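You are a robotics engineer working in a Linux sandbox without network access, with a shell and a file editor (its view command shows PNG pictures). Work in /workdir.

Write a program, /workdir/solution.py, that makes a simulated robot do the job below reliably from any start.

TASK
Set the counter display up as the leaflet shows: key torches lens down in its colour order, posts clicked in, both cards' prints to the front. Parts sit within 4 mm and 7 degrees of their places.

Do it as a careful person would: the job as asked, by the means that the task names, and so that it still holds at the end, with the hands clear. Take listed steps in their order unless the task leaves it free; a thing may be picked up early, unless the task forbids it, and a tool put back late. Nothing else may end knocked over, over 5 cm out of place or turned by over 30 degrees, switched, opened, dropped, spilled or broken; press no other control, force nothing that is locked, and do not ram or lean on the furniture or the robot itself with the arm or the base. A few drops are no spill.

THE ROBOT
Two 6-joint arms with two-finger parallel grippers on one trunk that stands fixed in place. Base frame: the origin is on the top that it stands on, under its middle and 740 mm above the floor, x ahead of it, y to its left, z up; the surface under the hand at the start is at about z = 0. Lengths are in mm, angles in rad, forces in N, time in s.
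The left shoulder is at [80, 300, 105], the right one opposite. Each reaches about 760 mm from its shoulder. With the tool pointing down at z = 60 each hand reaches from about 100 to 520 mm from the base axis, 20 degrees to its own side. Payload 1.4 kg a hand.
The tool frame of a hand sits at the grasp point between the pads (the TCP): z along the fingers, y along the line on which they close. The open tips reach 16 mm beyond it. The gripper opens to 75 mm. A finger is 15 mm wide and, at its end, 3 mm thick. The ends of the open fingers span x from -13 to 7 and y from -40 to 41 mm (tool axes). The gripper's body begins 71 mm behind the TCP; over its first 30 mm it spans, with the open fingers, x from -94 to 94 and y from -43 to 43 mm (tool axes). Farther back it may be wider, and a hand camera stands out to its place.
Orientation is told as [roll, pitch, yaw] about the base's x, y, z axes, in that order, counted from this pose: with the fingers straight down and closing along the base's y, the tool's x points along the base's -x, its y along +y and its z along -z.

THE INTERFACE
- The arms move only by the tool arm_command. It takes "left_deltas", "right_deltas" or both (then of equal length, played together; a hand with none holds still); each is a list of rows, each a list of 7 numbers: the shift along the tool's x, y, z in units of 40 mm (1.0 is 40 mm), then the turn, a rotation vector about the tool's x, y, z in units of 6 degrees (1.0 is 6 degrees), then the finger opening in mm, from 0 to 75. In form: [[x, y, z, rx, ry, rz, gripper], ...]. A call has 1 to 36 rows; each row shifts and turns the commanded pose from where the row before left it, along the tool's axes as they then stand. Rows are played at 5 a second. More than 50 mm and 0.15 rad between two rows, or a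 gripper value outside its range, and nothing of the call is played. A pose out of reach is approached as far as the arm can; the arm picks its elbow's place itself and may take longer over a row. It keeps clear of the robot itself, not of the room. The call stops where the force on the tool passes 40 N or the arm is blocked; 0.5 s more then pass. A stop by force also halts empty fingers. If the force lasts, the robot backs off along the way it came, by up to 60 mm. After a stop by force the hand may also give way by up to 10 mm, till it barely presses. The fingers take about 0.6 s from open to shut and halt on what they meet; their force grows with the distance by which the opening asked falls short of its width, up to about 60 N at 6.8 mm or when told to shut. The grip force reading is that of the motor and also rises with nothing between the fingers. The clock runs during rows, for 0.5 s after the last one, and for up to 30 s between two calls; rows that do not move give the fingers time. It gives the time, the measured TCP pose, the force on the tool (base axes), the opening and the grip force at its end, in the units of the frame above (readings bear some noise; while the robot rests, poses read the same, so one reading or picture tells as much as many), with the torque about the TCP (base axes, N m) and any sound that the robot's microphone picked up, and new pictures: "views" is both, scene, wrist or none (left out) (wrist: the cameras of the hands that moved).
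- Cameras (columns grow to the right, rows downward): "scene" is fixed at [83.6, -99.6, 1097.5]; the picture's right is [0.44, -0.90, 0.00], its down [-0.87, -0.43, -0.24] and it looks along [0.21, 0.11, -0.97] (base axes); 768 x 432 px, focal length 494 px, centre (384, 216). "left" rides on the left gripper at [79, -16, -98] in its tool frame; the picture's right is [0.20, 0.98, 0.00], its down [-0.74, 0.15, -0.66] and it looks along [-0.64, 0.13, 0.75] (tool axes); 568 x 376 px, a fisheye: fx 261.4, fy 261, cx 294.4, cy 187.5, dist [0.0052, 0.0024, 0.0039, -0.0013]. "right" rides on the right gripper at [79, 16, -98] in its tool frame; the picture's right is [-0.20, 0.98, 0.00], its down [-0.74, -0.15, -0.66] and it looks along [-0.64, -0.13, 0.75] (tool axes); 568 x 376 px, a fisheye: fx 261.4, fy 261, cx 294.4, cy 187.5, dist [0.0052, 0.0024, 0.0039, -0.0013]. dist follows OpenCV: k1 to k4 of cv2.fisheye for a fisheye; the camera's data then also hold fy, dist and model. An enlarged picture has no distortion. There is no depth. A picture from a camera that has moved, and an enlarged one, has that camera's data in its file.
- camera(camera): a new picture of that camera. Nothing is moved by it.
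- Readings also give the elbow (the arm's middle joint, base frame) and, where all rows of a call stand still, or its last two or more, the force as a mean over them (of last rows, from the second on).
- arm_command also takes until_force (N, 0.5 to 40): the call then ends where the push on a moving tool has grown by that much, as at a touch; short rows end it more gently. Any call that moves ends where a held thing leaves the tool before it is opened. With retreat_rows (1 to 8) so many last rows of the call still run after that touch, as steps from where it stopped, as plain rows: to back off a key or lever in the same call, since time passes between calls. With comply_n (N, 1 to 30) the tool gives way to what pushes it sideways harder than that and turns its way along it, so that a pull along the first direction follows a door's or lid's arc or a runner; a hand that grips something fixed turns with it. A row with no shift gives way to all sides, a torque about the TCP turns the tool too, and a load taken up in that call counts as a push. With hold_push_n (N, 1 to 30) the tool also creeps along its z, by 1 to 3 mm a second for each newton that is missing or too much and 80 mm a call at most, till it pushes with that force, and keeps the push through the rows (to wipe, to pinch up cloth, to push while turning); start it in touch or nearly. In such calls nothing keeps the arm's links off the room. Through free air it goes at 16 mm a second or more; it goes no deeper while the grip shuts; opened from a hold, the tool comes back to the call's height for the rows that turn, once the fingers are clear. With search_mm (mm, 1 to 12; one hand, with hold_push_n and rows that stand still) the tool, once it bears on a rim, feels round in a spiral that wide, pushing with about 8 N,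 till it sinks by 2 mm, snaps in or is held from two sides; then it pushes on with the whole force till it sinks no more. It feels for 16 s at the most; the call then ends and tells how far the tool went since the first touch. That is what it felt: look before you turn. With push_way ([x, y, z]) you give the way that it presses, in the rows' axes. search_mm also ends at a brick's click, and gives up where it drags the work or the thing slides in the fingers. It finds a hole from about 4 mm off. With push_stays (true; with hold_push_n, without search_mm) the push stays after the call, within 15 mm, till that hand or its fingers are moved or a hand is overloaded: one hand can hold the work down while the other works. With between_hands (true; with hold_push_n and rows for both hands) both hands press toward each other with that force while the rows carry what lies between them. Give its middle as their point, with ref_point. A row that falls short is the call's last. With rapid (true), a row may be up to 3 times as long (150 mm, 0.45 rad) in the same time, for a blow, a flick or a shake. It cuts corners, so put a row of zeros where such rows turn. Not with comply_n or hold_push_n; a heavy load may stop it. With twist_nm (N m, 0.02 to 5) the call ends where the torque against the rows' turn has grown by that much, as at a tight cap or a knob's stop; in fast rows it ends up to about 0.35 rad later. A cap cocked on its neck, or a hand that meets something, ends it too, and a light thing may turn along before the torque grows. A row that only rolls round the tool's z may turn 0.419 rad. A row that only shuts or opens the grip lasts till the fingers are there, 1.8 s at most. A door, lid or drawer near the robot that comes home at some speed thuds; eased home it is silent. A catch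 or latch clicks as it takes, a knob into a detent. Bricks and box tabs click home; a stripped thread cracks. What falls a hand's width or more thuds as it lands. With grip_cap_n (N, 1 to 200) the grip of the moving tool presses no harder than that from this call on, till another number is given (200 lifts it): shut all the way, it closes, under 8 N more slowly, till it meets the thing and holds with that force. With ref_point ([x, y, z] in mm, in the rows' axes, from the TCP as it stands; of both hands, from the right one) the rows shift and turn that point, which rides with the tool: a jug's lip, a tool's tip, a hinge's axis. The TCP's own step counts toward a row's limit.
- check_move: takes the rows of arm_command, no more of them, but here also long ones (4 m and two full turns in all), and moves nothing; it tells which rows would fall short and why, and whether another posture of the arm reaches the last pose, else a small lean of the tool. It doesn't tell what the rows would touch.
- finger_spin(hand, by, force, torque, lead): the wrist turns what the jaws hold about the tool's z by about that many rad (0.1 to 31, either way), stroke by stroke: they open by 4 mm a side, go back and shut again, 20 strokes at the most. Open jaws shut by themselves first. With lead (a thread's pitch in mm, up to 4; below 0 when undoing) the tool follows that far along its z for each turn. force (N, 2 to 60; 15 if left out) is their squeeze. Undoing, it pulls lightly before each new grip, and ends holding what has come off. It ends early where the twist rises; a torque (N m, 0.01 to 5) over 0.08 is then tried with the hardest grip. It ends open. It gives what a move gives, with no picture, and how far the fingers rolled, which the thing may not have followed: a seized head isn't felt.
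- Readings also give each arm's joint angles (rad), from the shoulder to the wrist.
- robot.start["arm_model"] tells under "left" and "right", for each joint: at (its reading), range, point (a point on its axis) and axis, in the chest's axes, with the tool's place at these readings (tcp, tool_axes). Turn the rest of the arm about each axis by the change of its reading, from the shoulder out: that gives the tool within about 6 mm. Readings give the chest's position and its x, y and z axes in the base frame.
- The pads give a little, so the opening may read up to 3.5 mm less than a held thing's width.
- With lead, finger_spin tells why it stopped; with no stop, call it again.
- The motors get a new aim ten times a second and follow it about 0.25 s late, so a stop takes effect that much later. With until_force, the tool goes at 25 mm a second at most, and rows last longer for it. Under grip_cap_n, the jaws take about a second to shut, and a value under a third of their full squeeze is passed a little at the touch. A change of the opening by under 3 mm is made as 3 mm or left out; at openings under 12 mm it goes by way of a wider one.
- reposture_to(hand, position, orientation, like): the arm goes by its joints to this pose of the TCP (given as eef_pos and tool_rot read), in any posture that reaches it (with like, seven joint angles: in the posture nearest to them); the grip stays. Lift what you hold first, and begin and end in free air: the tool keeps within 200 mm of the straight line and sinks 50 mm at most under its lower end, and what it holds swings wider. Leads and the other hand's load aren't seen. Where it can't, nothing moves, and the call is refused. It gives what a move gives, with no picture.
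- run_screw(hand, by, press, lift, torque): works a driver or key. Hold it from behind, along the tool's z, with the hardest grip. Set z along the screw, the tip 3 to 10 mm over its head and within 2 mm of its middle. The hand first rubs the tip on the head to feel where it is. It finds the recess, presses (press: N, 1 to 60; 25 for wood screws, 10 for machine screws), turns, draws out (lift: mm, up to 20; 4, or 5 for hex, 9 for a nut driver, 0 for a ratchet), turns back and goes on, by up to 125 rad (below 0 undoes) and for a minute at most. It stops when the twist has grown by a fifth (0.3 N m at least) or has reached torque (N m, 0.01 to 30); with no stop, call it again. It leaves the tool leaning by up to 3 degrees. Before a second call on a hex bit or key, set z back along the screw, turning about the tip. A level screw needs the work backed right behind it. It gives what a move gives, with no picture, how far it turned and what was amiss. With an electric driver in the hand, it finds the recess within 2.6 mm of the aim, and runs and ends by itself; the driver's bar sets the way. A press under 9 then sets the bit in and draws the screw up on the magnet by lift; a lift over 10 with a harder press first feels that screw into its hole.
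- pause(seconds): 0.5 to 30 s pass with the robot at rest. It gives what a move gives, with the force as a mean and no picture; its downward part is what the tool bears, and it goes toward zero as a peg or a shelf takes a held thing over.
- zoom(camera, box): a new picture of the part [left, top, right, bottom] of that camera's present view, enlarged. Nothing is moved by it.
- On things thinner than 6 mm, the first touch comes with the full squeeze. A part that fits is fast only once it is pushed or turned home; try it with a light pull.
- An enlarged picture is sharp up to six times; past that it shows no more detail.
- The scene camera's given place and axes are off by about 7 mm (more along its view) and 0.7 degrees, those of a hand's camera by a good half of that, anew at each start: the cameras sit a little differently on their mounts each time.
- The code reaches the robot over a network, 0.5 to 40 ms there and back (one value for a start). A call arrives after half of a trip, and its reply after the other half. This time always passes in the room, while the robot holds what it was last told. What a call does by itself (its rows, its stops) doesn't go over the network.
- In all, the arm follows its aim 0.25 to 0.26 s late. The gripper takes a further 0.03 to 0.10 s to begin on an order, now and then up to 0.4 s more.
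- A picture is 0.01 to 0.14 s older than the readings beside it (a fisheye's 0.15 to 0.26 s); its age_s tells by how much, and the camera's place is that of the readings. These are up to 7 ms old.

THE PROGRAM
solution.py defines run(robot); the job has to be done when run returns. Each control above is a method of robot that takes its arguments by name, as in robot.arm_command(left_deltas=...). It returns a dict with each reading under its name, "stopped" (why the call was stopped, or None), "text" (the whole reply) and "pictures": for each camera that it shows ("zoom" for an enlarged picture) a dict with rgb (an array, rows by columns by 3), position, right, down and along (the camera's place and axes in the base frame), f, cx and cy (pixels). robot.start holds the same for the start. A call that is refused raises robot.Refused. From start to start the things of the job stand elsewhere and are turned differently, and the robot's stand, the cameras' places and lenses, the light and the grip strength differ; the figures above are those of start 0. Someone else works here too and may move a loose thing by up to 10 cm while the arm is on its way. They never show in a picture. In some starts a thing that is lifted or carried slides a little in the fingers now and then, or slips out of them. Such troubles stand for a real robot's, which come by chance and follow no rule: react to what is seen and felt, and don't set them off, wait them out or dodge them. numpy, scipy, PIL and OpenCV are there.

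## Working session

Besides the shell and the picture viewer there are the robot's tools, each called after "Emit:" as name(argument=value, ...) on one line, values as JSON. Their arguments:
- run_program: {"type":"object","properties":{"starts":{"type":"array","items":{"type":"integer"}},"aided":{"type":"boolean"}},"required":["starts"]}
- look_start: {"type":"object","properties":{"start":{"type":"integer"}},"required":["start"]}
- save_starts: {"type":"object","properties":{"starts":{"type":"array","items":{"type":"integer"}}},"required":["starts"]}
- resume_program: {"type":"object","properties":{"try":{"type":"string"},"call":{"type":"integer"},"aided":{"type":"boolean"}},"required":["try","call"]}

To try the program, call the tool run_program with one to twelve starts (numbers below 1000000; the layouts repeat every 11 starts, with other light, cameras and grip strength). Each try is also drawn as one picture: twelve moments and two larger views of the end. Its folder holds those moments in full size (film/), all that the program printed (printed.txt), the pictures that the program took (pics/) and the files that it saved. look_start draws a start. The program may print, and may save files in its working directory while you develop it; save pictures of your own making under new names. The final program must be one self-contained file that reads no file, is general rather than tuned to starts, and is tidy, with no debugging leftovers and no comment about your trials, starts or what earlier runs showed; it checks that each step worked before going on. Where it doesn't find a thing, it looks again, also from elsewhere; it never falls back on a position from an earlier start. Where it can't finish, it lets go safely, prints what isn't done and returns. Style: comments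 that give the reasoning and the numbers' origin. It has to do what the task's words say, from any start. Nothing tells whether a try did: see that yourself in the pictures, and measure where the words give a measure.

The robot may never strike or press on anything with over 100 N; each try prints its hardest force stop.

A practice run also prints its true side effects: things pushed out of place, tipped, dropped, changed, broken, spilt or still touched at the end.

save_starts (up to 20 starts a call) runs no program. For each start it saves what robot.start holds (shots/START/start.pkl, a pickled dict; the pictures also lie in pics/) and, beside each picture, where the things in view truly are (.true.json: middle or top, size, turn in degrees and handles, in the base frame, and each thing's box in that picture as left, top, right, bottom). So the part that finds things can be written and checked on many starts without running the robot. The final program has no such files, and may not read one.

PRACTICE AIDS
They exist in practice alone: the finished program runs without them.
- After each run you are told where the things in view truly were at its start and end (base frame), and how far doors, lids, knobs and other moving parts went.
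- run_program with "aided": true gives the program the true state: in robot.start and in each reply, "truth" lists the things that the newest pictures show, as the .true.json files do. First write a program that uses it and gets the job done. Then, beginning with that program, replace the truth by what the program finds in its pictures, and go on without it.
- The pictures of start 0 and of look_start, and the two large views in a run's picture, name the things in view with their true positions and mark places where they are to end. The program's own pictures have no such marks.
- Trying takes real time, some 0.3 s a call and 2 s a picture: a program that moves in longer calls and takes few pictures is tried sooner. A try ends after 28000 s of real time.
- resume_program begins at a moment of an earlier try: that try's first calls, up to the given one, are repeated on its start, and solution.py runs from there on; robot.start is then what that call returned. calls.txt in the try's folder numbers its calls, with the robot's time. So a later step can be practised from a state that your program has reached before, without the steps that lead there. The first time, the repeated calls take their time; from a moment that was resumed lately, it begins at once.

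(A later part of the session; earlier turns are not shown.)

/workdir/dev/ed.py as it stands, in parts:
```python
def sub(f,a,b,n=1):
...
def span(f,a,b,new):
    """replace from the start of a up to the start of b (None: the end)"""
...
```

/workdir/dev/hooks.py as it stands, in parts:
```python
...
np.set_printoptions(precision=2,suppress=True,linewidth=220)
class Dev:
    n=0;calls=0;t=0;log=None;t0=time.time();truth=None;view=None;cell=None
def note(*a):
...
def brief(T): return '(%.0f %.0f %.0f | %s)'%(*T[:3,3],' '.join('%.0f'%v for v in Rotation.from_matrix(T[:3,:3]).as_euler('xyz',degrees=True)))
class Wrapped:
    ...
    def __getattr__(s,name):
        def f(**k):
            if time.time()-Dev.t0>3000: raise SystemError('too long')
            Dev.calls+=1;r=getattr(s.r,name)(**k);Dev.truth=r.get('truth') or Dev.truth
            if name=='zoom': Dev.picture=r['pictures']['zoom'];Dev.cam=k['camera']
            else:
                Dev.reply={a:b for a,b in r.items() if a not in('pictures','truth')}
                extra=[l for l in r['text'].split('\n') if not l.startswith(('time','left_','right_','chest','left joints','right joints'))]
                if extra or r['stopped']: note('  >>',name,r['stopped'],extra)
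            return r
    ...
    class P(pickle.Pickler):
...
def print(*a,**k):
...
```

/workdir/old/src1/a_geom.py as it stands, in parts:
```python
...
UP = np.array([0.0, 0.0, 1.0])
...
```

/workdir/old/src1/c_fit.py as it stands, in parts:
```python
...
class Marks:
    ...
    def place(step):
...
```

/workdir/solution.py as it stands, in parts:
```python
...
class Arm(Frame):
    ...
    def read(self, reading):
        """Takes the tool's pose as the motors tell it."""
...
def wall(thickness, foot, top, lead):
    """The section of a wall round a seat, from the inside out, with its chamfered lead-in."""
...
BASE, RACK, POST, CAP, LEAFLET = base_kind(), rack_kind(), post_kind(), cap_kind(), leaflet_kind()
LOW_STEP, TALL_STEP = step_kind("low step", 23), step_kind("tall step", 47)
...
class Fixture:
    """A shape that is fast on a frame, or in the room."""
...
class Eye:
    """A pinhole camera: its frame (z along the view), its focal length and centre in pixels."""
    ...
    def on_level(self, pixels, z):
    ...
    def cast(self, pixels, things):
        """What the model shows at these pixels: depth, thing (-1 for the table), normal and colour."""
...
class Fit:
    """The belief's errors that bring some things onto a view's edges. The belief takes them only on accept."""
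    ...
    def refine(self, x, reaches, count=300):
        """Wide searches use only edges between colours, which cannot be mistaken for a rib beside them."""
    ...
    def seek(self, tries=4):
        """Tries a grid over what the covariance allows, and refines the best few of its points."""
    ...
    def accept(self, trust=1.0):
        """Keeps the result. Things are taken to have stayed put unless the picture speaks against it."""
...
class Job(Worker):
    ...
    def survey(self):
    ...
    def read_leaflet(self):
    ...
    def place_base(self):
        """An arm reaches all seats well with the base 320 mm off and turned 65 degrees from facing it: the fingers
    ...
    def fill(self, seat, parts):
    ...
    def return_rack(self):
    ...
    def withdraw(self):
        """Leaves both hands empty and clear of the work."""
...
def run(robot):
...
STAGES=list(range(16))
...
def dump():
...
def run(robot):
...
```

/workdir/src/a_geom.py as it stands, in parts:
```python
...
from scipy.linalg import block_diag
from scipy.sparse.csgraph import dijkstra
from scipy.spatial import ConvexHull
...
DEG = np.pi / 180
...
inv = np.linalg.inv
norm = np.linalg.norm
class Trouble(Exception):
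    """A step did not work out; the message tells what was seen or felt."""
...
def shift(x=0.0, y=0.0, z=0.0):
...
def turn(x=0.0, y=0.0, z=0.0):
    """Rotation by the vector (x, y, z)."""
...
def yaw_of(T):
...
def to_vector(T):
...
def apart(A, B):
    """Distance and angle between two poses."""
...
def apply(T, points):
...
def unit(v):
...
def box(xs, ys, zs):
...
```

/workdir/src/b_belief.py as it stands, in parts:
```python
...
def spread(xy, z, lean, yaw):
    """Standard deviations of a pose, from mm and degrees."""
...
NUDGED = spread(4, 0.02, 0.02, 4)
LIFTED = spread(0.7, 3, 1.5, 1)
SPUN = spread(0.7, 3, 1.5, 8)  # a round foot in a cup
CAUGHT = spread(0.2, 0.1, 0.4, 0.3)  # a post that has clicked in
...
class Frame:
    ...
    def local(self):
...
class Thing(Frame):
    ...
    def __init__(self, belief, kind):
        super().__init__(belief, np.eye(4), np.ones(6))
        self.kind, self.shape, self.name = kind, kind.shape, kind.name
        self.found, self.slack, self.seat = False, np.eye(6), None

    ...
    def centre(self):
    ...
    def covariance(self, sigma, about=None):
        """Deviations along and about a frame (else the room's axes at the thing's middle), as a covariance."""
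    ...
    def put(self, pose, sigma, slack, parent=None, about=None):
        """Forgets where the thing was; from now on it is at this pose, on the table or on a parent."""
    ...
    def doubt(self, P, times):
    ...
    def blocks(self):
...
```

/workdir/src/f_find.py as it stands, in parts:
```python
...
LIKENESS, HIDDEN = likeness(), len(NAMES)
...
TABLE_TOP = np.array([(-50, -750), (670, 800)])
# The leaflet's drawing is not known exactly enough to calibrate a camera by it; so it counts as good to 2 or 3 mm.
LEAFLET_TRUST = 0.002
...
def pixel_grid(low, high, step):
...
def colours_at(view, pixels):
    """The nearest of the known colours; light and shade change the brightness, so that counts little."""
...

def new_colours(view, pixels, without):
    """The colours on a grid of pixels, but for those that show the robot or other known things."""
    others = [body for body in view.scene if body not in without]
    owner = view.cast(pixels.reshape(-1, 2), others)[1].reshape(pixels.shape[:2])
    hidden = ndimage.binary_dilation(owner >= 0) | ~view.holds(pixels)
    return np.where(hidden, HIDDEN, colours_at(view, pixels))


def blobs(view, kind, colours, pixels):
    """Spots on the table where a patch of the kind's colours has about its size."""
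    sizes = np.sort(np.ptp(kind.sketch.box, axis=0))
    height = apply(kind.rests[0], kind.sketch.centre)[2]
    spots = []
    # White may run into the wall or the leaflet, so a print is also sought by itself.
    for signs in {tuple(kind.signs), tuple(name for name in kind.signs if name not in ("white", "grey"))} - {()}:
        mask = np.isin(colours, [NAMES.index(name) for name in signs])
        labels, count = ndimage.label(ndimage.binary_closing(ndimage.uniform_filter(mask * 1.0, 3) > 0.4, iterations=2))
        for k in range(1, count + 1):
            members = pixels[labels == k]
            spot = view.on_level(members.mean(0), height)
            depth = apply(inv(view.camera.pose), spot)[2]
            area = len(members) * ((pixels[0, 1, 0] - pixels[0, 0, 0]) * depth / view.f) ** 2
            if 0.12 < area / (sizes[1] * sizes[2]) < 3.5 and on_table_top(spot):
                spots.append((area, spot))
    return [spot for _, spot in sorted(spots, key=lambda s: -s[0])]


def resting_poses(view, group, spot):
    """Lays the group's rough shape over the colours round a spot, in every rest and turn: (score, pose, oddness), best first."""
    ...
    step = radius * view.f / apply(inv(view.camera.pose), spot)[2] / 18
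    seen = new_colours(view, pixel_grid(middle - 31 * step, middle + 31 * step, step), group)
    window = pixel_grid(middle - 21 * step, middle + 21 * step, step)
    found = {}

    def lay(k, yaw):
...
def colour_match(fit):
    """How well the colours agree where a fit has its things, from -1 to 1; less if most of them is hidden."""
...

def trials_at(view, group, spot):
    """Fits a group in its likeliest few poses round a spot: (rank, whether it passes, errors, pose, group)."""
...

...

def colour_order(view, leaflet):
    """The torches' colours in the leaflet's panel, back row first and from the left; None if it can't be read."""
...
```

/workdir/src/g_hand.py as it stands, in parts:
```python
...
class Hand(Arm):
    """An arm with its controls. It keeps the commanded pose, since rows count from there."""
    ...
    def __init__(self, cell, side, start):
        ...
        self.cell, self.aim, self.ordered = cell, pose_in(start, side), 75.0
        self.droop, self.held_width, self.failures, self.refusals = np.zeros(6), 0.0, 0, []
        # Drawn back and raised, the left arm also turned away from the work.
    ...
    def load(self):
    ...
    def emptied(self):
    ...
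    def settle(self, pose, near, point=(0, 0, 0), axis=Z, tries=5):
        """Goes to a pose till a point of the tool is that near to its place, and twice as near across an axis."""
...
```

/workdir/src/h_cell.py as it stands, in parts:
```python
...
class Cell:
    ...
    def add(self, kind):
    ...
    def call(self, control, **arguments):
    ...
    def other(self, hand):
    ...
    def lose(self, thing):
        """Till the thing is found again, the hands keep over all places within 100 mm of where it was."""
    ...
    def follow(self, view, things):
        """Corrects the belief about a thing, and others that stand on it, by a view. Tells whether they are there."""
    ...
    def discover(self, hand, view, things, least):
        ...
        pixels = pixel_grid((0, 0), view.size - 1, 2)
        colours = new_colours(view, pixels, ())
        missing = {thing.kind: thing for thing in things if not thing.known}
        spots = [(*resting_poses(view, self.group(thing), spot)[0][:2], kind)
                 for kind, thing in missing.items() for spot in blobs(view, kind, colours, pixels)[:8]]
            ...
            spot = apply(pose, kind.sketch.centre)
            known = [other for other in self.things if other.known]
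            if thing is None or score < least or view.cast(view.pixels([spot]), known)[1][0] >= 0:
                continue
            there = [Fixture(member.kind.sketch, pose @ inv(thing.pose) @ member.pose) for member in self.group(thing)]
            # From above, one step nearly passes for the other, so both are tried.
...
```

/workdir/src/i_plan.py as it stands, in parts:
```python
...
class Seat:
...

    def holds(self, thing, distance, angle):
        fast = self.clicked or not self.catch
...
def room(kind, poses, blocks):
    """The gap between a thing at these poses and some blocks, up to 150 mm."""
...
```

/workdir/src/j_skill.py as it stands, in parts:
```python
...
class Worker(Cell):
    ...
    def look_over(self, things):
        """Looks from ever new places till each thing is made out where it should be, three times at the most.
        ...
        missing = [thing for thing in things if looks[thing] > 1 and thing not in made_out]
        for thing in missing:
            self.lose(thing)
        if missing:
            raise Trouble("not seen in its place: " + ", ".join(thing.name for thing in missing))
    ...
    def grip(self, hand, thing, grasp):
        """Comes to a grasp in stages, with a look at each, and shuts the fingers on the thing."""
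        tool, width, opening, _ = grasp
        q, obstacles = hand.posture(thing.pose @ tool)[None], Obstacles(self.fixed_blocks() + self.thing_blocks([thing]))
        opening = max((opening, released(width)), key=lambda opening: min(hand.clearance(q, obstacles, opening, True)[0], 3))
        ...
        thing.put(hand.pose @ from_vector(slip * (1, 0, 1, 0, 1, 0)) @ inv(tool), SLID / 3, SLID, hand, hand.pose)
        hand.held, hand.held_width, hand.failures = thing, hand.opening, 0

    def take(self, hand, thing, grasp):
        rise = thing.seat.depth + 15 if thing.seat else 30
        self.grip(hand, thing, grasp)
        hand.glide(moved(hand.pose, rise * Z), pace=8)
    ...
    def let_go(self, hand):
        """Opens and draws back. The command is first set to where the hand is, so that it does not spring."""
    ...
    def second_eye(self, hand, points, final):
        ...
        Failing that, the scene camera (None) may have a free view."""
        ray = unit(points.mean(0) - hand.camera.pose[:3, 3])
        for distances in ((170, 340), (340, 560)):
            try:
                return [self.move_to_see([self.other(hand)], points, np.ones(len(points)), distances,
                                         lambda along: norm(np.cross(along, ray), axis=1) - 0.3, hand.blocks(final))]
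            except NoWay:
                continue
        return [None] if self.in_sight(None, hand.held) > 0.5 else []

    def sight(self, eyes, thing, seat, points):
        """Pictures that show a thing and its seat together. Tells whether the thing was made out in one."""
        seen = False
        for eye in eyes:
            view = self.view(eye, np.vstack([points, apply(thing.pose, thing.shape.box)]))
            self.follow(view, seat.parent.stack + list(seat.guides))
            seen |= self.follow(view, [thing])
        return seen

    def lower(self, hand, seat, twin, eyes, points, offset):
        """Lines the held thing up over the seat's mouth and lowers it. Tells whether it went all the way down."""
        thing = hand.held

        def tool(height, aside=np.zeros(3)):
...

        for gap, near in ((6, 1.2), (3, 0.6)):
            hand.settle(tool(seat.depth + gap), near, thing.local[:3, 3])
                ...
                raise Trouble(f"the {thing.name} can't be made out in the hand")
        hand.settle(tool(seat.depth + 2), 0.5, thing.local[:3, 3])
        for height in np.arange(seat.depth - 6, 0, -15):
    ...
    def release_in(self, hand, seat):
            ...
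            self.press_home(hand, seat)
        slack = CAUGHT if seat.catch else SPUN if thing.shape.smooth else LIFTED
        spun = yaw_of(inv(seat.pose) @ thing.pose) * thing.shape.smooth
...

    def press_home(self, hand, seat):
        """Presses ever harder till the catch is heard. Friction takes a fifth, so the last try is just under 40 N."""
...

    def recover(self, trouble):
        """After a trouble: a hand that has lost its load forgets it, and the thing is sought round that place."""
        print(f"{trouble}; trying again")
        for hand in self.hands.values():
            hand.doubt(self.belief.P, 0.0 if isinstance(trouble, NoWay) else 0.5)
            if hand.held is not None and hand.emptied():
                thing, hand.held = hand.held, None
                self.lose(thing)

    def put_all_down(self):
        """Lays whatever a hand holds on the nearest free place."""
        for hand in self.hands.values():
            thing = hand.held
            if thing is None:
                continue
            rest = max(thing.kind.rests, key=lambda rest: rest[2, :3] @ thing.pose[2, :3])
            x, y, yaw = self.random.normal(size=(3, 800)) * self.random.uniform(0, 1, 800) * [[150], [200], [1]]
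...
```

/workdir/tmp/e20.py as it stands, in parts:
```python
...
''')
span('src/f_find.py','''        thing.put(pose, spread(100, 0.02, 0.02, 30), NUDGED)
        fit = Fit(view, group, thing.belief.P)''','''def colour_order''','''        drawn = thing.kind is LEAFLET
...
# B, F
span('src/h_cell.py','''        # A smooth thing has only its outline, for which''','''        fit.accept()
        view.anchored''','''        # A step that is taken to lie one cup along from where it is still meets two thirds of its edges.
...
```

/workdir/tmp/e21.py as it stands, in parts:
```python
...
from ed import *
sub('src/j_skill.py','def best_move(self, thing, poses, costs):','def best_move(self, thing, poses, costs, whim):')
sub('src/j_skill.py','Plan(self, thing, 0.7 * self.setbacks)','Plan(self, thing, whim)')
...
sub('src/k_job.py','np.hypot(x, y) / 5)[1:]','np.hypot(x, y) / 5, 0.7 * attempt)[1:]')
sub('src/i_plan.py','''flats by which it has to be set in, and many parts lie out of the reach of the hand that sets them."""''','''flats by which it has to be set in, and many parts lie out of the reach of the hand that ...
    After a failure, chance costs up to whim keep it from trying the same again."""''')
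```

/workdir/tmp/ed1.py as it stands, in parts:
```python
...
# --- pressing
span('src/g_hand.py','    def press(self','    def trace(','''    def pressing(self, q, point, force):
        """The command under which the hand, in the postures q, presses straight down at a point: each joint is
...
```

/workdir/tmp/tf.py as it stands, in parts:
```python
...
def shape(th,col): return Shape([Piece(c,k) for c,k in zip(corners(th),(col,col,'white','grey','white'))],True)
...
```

View /workdir/dev/v.png

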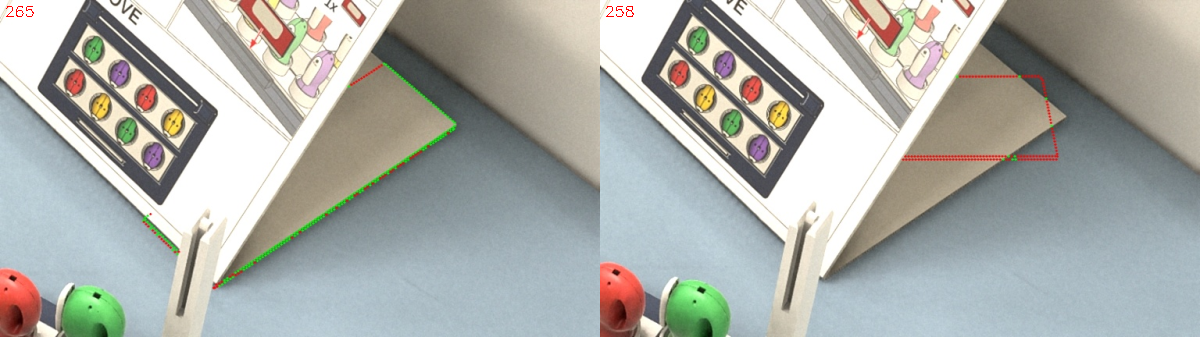

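```bash
cd /workdir && cat > tmp/e22.py <<'EOF'
import sys;sys.path.insert(0,'/workdir/dev')
from ed import *
sub('src/a_geom.py','from scipy.sparse','from scipy.optimize import linprog\nfrom scipy.sparse')
sub('src/b_belief.py','self.found, self.slack, self.seat = False, np.eye(6), None','self.found, self.slack, self.seat, self.fell = False, np.eye(6), None, False')
sub('src/b_belief.py','LIFTED = spread','ASKEW = spread(4, 3, 3, 4)  # fallen on something else\nLIFTED = spread')
span('src/f_find.py','def new_colours','def blobs','''def new_colours(view, pixels, without, fallen):
    """The colours on a grid of pixels, but for those that show the robot or other known things. If a fallen thing
    is sought, a colour that does not belong on one of the plain low parts is kept too."""
    others = [body for body in view.scene if body not in without]
    _, owner, _, shown = view.cast(pixels.reshape(-1, 2), others)
    owner, shown, seen = owner.reshape(pixels.shape[:2]), shown.reshape(pixels.shape[:2]), colours_at(view, pixels)
    plain = np.isin(owner, [k for k, body in enumerate(others) if fallen and isinstance(body, Thing) and body.kind in PLAIN])
    hidden = ndimage.binary_dilation(plain & (LIKENESS[shown, seen] > -0.5) | ~plain & (owner >= 0)) | ~view.holds(pixels)
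    return np.where(hidden, HIDDEN, seen)


''')
sub('src/f_find.py','middle + 31 * step, step), group)','middle + 31 * step, step), group, group[0].fell)')
sub('src/f_find.py','''# The leaflet's drawing''','''PLAIN = (RACK, BASE, LOW_STEP, TALL_STEP)
# The leaflet's drawing''')
span('src/f_find.py','def trials_at','def colour_order','''def propped(view, kind, pose):
    """Where a thing that seems to lie on the table in this pose would lie on the known things there: as low as it can."""
    centre, rise, (low, high) = apply(pose, kind.shape.centre), 0.0, kind.shape.box[[0, -1]]
    arms = apply(pose, box(*[np.linspace(a, b, 2 + int((b - a) / 7)) for a, b in zip(low, high)])) - centre
    above = Eye(Fixture(None, shift(*centre[:2], 5000) @ turn(x=np.pi)), 5000, 0)
    for _ in range(2):
        at = view.on_level(view.pixels(centre), centre[2] + rise)
        tops = 5000 - above.cast(above.pixels(at + 0.9 * arms), [body for body in view.scene if isinstance(body, Thing)])[0]
        # Nothing stays on top of a post.
        needed = np.where(tops < 110, np.maximum(tops, 0), 0) - np.maximum(centre[2] + arms[:, 2], 0)
        rise, along_x, along_y = linprog((1, 0, 0), -np.c_[np.ones(len(arms)), arms[:, :2]], -needed, bounds=[(0, None), (-1, 1), (-1, 1)]).x
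    return shift(*view.on_level(view.pixels(centre), centre[2] + rise)) @ turn(np.arctan(along_y), -np.arctan(along_x)) @ shift(*-centre) @ pose


def suppose(thing, pose, askew):
    """Lets the belief hold that a thing lies somewhere about this pose."""
    slack = ASKEW if askew else spread(8, 6, 1, 3) if thing.kind is LEAFLET else NUDGED
    thing.put(pose, spread(100, 10, 15, 30) if askew else spread(100, 0.02, 0.02, 30), slack)


def trials_at(view, group, spot):
    """Fits a group in its likeliest few poses round a spot: (rank, whether it passes, errors, pose, askew, group)."""
    thing, belief, trials, tried = group[0], group[0].belief, [], []
    poses = resting_poses(view, group, spot)
    for score, flat, oddness in poses:
        alike = [apart(flat @ twin, other)[1] < 28 * DEG for other in tried for twin in thing.kind.twins]
        if score < max(0.1, poses[0][0] - 0.2) or any(alike) or len(tried) == 4:
            continue
        tried.append(flat)
        raised = propped(view, thing.kind, flat) if thing.fell else flat
        for askew, pose in enumerate([flat, raised][:1 + (apart(flat, raised)[0] > 1)]):
            # The edges are sought close to where the colours are, but that tells nothing yet of the camera's place.
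            suppose(thing, pose, askew)
            near = np.zeros_like(belief.P)
            near[thing.part, thing.part] = thing.covariance(spread(2.5 + np.ptp(thing.kind.sketch.box) / 70, 5, 1.5 + 4 * askew, 5))
            fit = Fit(view, group, belief.P.copy())
            worth = fit.refine(Fit(view, group, near).seek(3).x, (2.5, 1.5, 0.8)) - oddness / 2 - 0.05 * askew
            colours = colour_match(fit)
            # In a clear view the right thing meets 0.65 of its edges or more; drawings and other things up to 0.55.
            trials.append((worth + 0.3 * colours + 0.5 * score, worth > 0.62 and colours > 0.3, fit.x, pose, askew, group))
    thing.found = False
    return trials


def recognise(view, groups, spot):
    """Settles in a close view whether one of the groups lies near the spot. If so, the belief takes it."""
    trials = [trial for group in groups for trial in trials_at(view, group, spot)]
    _, passes, *best = max(trials, key=lambda trial: trial[0], default=(0, False))
    if passes:
        x, pose, askew, group = best
        suppose(group[0], pose, askew)
        fit = Fit(view, group, group[0].belief.P)
        fit.refine(x, (0.8,))
        fit.accept(LEAFLET_TRUST if group[0].kind is LEAFLET else 1)


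''')
sub('src/h_cell.py','colours = new_colours(view, pixels, ())\n        missing = {thing.kind: thing for thing in things if not thing.known}',
 'missing = {thing.kind: thing for thing in things if not thing.known}\n        colours = new_colours(view, pixels, (), any(thing.fell for thing in missing.values()))')
span('src/h_cell.py','''            known = [other for other in self.things if other.known]
''','''            there = [Fixture''','''            if thing is None or score < least:
                continue
            # What is known explains a spot, and so does the foot of the leaflet's stand.
            known = [other for other in self.things if other.known and not (thing.fell and other.kind in PLAIN)]
            if view.cast(view.pixels([spot]), known)[1][0] >= 0 or any(
                    other.kind is LEAFLET and room(kind, pose[None], other.blocks())[0] < -20 for other in known):
                continue
''')
span('src/j_skill.py','''    def sight(self''','''    def lower''','''    def sight(self, eyes, thing, seat, points):
        """Pictures that show a thing and its seat together. For each in which the thing is made out, tells by
        how much it corrected the thing's place over the seat."""
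        corrections = []
        for eye in eyes:
            before = inv(seat.pose) @ thing.pose
            view = self.view(eye, np.vstack([points, apply(thing.pose, thing.shape.box)]))
            self.follow(view, seat.parent.stack + list(seat.guides))
            if self.follow(view, [thing]):
                corrections.append(apart(before, inv(seat.pose) @ thing.pose)[0])
        return corrections

''')
span('src/j_skill.py','''        for gap, near in ((6, 1.2)''','''        hand.settle(tool(seat.depth + 2)''','''        for look, (gap, near) in enumerate([(6, 1.2)] + 3 * [(3, 0.6)]):
            hand.settle(tool(seat.depth + gap), near, thing.local[:3, 3])
            corrections = self.sight(eyes, thing, seat, points)
            if not corrections:
                raise Trouble(f"the {thing.name} can't be made out in the hand")
            if look and max(corrections) < 3:
                break
        else:
            raise Trouble(f"the pictures disagree on where the {thing.name} is")
''')
sub('src/j_skill.py','''        ray = unit(points.mean(0) - hand.camera.pose[:3, 3])
        for distances''','''        ray = unit(points.mean(0) - hand.camera.pose[:3, 3])

        def favour(along):
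            # A white part shows better against the table than against the wall.
            return (norm(np.cross(along, ray), axis=1) - 0.3) * (1 - 0.6 * along[:, 2].clip(-0.4, 0))

        for distances''')
sub('src/j_skill.py','''np.ones(len(points)), distances,
                                         lambda along: norm(np.cross(along, ray), axis=1) - 0.3, hand.blocks(final))]''','np.ones(len(points)), distances, favour, hand.blocks(final))]')
span('src/j_skill.py','''        slack = CAUGHT if seat.catch''','''    def press_home''','''        seat.receive(thing)
        self.let_go(hand)

''')
sub('src/i_plan.py','''    def holds(self''','''    def receive(self, thing):
        slack = CAUGHT if self.catch else SPUN if thing.shape.smooth else LIFTED
        spun = yaw_of(inv(self.pose) @ thing.pose) * thing.shape.smooth
        thing.put(self.pose @ shift(z=self.catch * (not self.clicked)) @ turn(z=spun), slack / 2, slack, self.parent)
        thing.seat = self

    def holds(self''')
sub('src/j_skill.py','''        rise = thing.seat.depth + 15 if thing.seat else 30
        self.grip''','''        rise, hand.last_seat = thing.seat.depth + 15 if thing.seat else 30, thing.seat
        self.grip''')
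sub('src/j_skill.py','''        thing = hand.held
        hovers =''','''        thing, hand.last_seat = hand.held, seat
        hovers =''')
sub('src/g_hand.py','self.failures, self.refusals = np.zeros(6), 0.0, 0, []','self.failures, self.refusals, self.last_seat = np.zeros(6), 0.0, 0, [], None')
span('src/j_skill.py','''    def recover(self''','''    def put_all_down''','''    def recover(self, trouble):
        """After a trouble: what a hand has lost is sought round that place, but first in a seat right under it."""
        print(f"{trouble}; trying again")
        for hand in self.hands.values():
            hand.doubt(self.belief.P, 0.0 if isinstance(trouble, NoWay) else 0.5)
            if hand.held is not None and hand.emptied():
                thing, seat, hand.held = hand.held, hand.last_seat, None
                thing.fell = True
                if seat and norm((thing.pose - seat.pose)[:2, 3]) < 25:
                    seat.receive(thing)
                    with contextlib.suppress(Trouble):
                        self.look_over([thing])
                else:
                    self.lose(thing)

''')
sub('src/j_skill.py','''        for thing in missing:
            self.lose(thing)''','''        for thing in missing:
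            thing.fell |= thing.seat is not None
            self.lose(thing)''')
sub('src/j_skill.py','''hand.opening, 0

    def take''','''hand.opening, 0
        hand.last_seat = seat

    def take''')
sub('src/j_skill.py','''        tool, width, opening, _ = grasp
''','''        (tool, width, opening, _), seat = grasp, thing.seat
''')
sub('src/j_skill.py','''        rise, hand.last_seat = thing.seat.depth + 15 if thing.seat else 30, thing.seat''','''        rise = thing.seat.depth + 15 if thing.seat else 30''')
sub('src/j_skill.py','''hand.held, hand.held_width, hand.failures = thing, hand.opening, 0
        hand.last_seat = seat
''','''hand.held, hand.held_width, hand.failures, hand.last_seat = thing, hand.opening, 0, seat
''')
EOF
python3 tmp/e22.py && cat > dev/x_drop.py <<'EOF'
# drops injected in practice
class Drop: rng=None;done=set();left=None
_cmd=Hand.command
def _command(s,poses,opening=None,**o):
    if Drop.left is not None and s.held is not None and opening is None and not o:
        if Drop.left+2<=len(poses):
            k=Drop.left;Drop.left=None;t=s.held
            steps=[to_vector(inv(a)@b) for a,b in zip([s.aim]+poses,poses[:k+2])]
            rows=[[*map(float,d[:3]/40),*map(float,d[3:]/(6*DEG)),0. if i<k else min(75.,s.held_width+5)] for i,d in enumerate(steps)]
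            s.cell.call('arm_command',**{s.side+'_deltas':rows});s.aim=poses[k+1]
            note('DROP',t.name,brief(t.pose))
            _cmd(s,[s.aim]*2,0)
            note('DROP did not leave');return _cmd(s,poses[k+2:] or [s.aim],0)
        Drop.left=max(0,Drop.left-len(poses))
    return _cmd(s,poses,opening,**o)
Hand.command=_command
_grip=Worker.grip
def _grip2(s,hand,thing,grasp):
    _grip(s,hand,thing,grasp)
    if thing.name in DROPS and thing not in Drop.done and Drop.rng.random()<CHANCE:
        Drop.left=int(Drop.rng.integers(2,20))
    Drop.done.add(thing)
Worker.grip=_grip2
_x_run=run
def _work(s):
    Drop.rng=np.random.default_rng(int(abs(s.robot.start['pictures']['scene']['position'][0])*1000)+int(time.time()))
    s.survey();s.read_leaflet();s.place_base()
    for k in STAGES:
        try: s.fill(*s.places[k])
        except Trouble as e:
            print('GAVE UP',e);dump();s.withdraw()
            if k in(0,1,10,11): break
    s.return_rack()
Job.work=_work
EOF
cat > dev/mkd.py <<'EOF'
"""python3 dev/mkd.py STAGES DROPS CHANCE: the practice build with injected drops"""
import sys,subprocess
subprocess.run(['python3','/workdir/dev/mk.py',sys.argv[1]])
open('/workdir/solution.py','a').write('\nDROPS=%r\nCHANCE=%s\n'%(sys.argv[2].split(','),sys.argv[3])+open('/workdir/dev/x_drop.py').read())
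EOF
sed -i 's/if time.time()-Dev.t0>3000/if time.time()-Dev.t0>LIMIT/; s/^class Dev:/LIMIT=3000\nclass Dev:/' dev/hooks.py
python3 dev/mkd.py "(15,10,11,12)" "post,header card,price card" 0.7 && echo "LIMIT=1700" >> solution.py && python3 -c "import runpy;runpy.run_path('solution.py')" && cat > tmp/k6.py <<'EOF'
import sys;sys.path.insert(0,'/workdir/dev')
from snap import *
import os;os.chdir('/workdir/tmp')
Dev.quiet=True
for n in range(278,300):
    c,v=load('/workdir/runs/030_start52/snap/%d.pkl'%n)
    if v.f>900 or n>284: continue
    t=[t for t in c.things if t.name=='header card'][0];t.fell=True
    pixels = pixel_grid((0, 0), v.size - 1, 2);col=new_colours(v,pixels,(),True)
    for spot in blobs(v,t.kind,col,pixels)[:4]:
        s,p,_=resting_poses(v,[t],spot)[0];print(n,Dev.cam,round(v.f),spot.round(),round(s,2),brief(p),brief(propped(v,t.kind,p)))
print([x for x in Dev.truth if 'header' in x['name']])
EOF
python3 tmp/k6.py
```

```text
278 scene 649 [598. -23.   2.] 0.1 (578 63 2 | 90 -0 95) (578 63 2 | 90 -0 95)
278 scene 649 [  47. -224.    2.] 0.06 (119 -188 2 | 90 0 5) (119 -188 2 | 90 0 5)
280 scene 722 [601. -21.   2.] 0.32 (592 -35 2 | 90 0 180) (542 -68 52 | 43 21 171)
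280 scene 722 [  47. -226.    2.] 0.08 (118 -190 2 | 90 0 5) (118 -190 2 | 90 0 5)
281 scene 649 [597. -23.   2.] 0.11 (569 54 2 | 90 0 105) (511 -2 67 | 46 11 101)
281 scene 649 [  47. -225.    2.] 0.04 (115 -193 2 | 90 0 5) (115 -193 2 | 90 0 5)
[{'name': 'header card', 'centre': [393.0, -165.0, 43.0], 'size': [193.0, 3.0, 60.0], 'yaw': -130.0, 'tilt': 6, 'foot_top_z': [10.0, 76.0]}]
```

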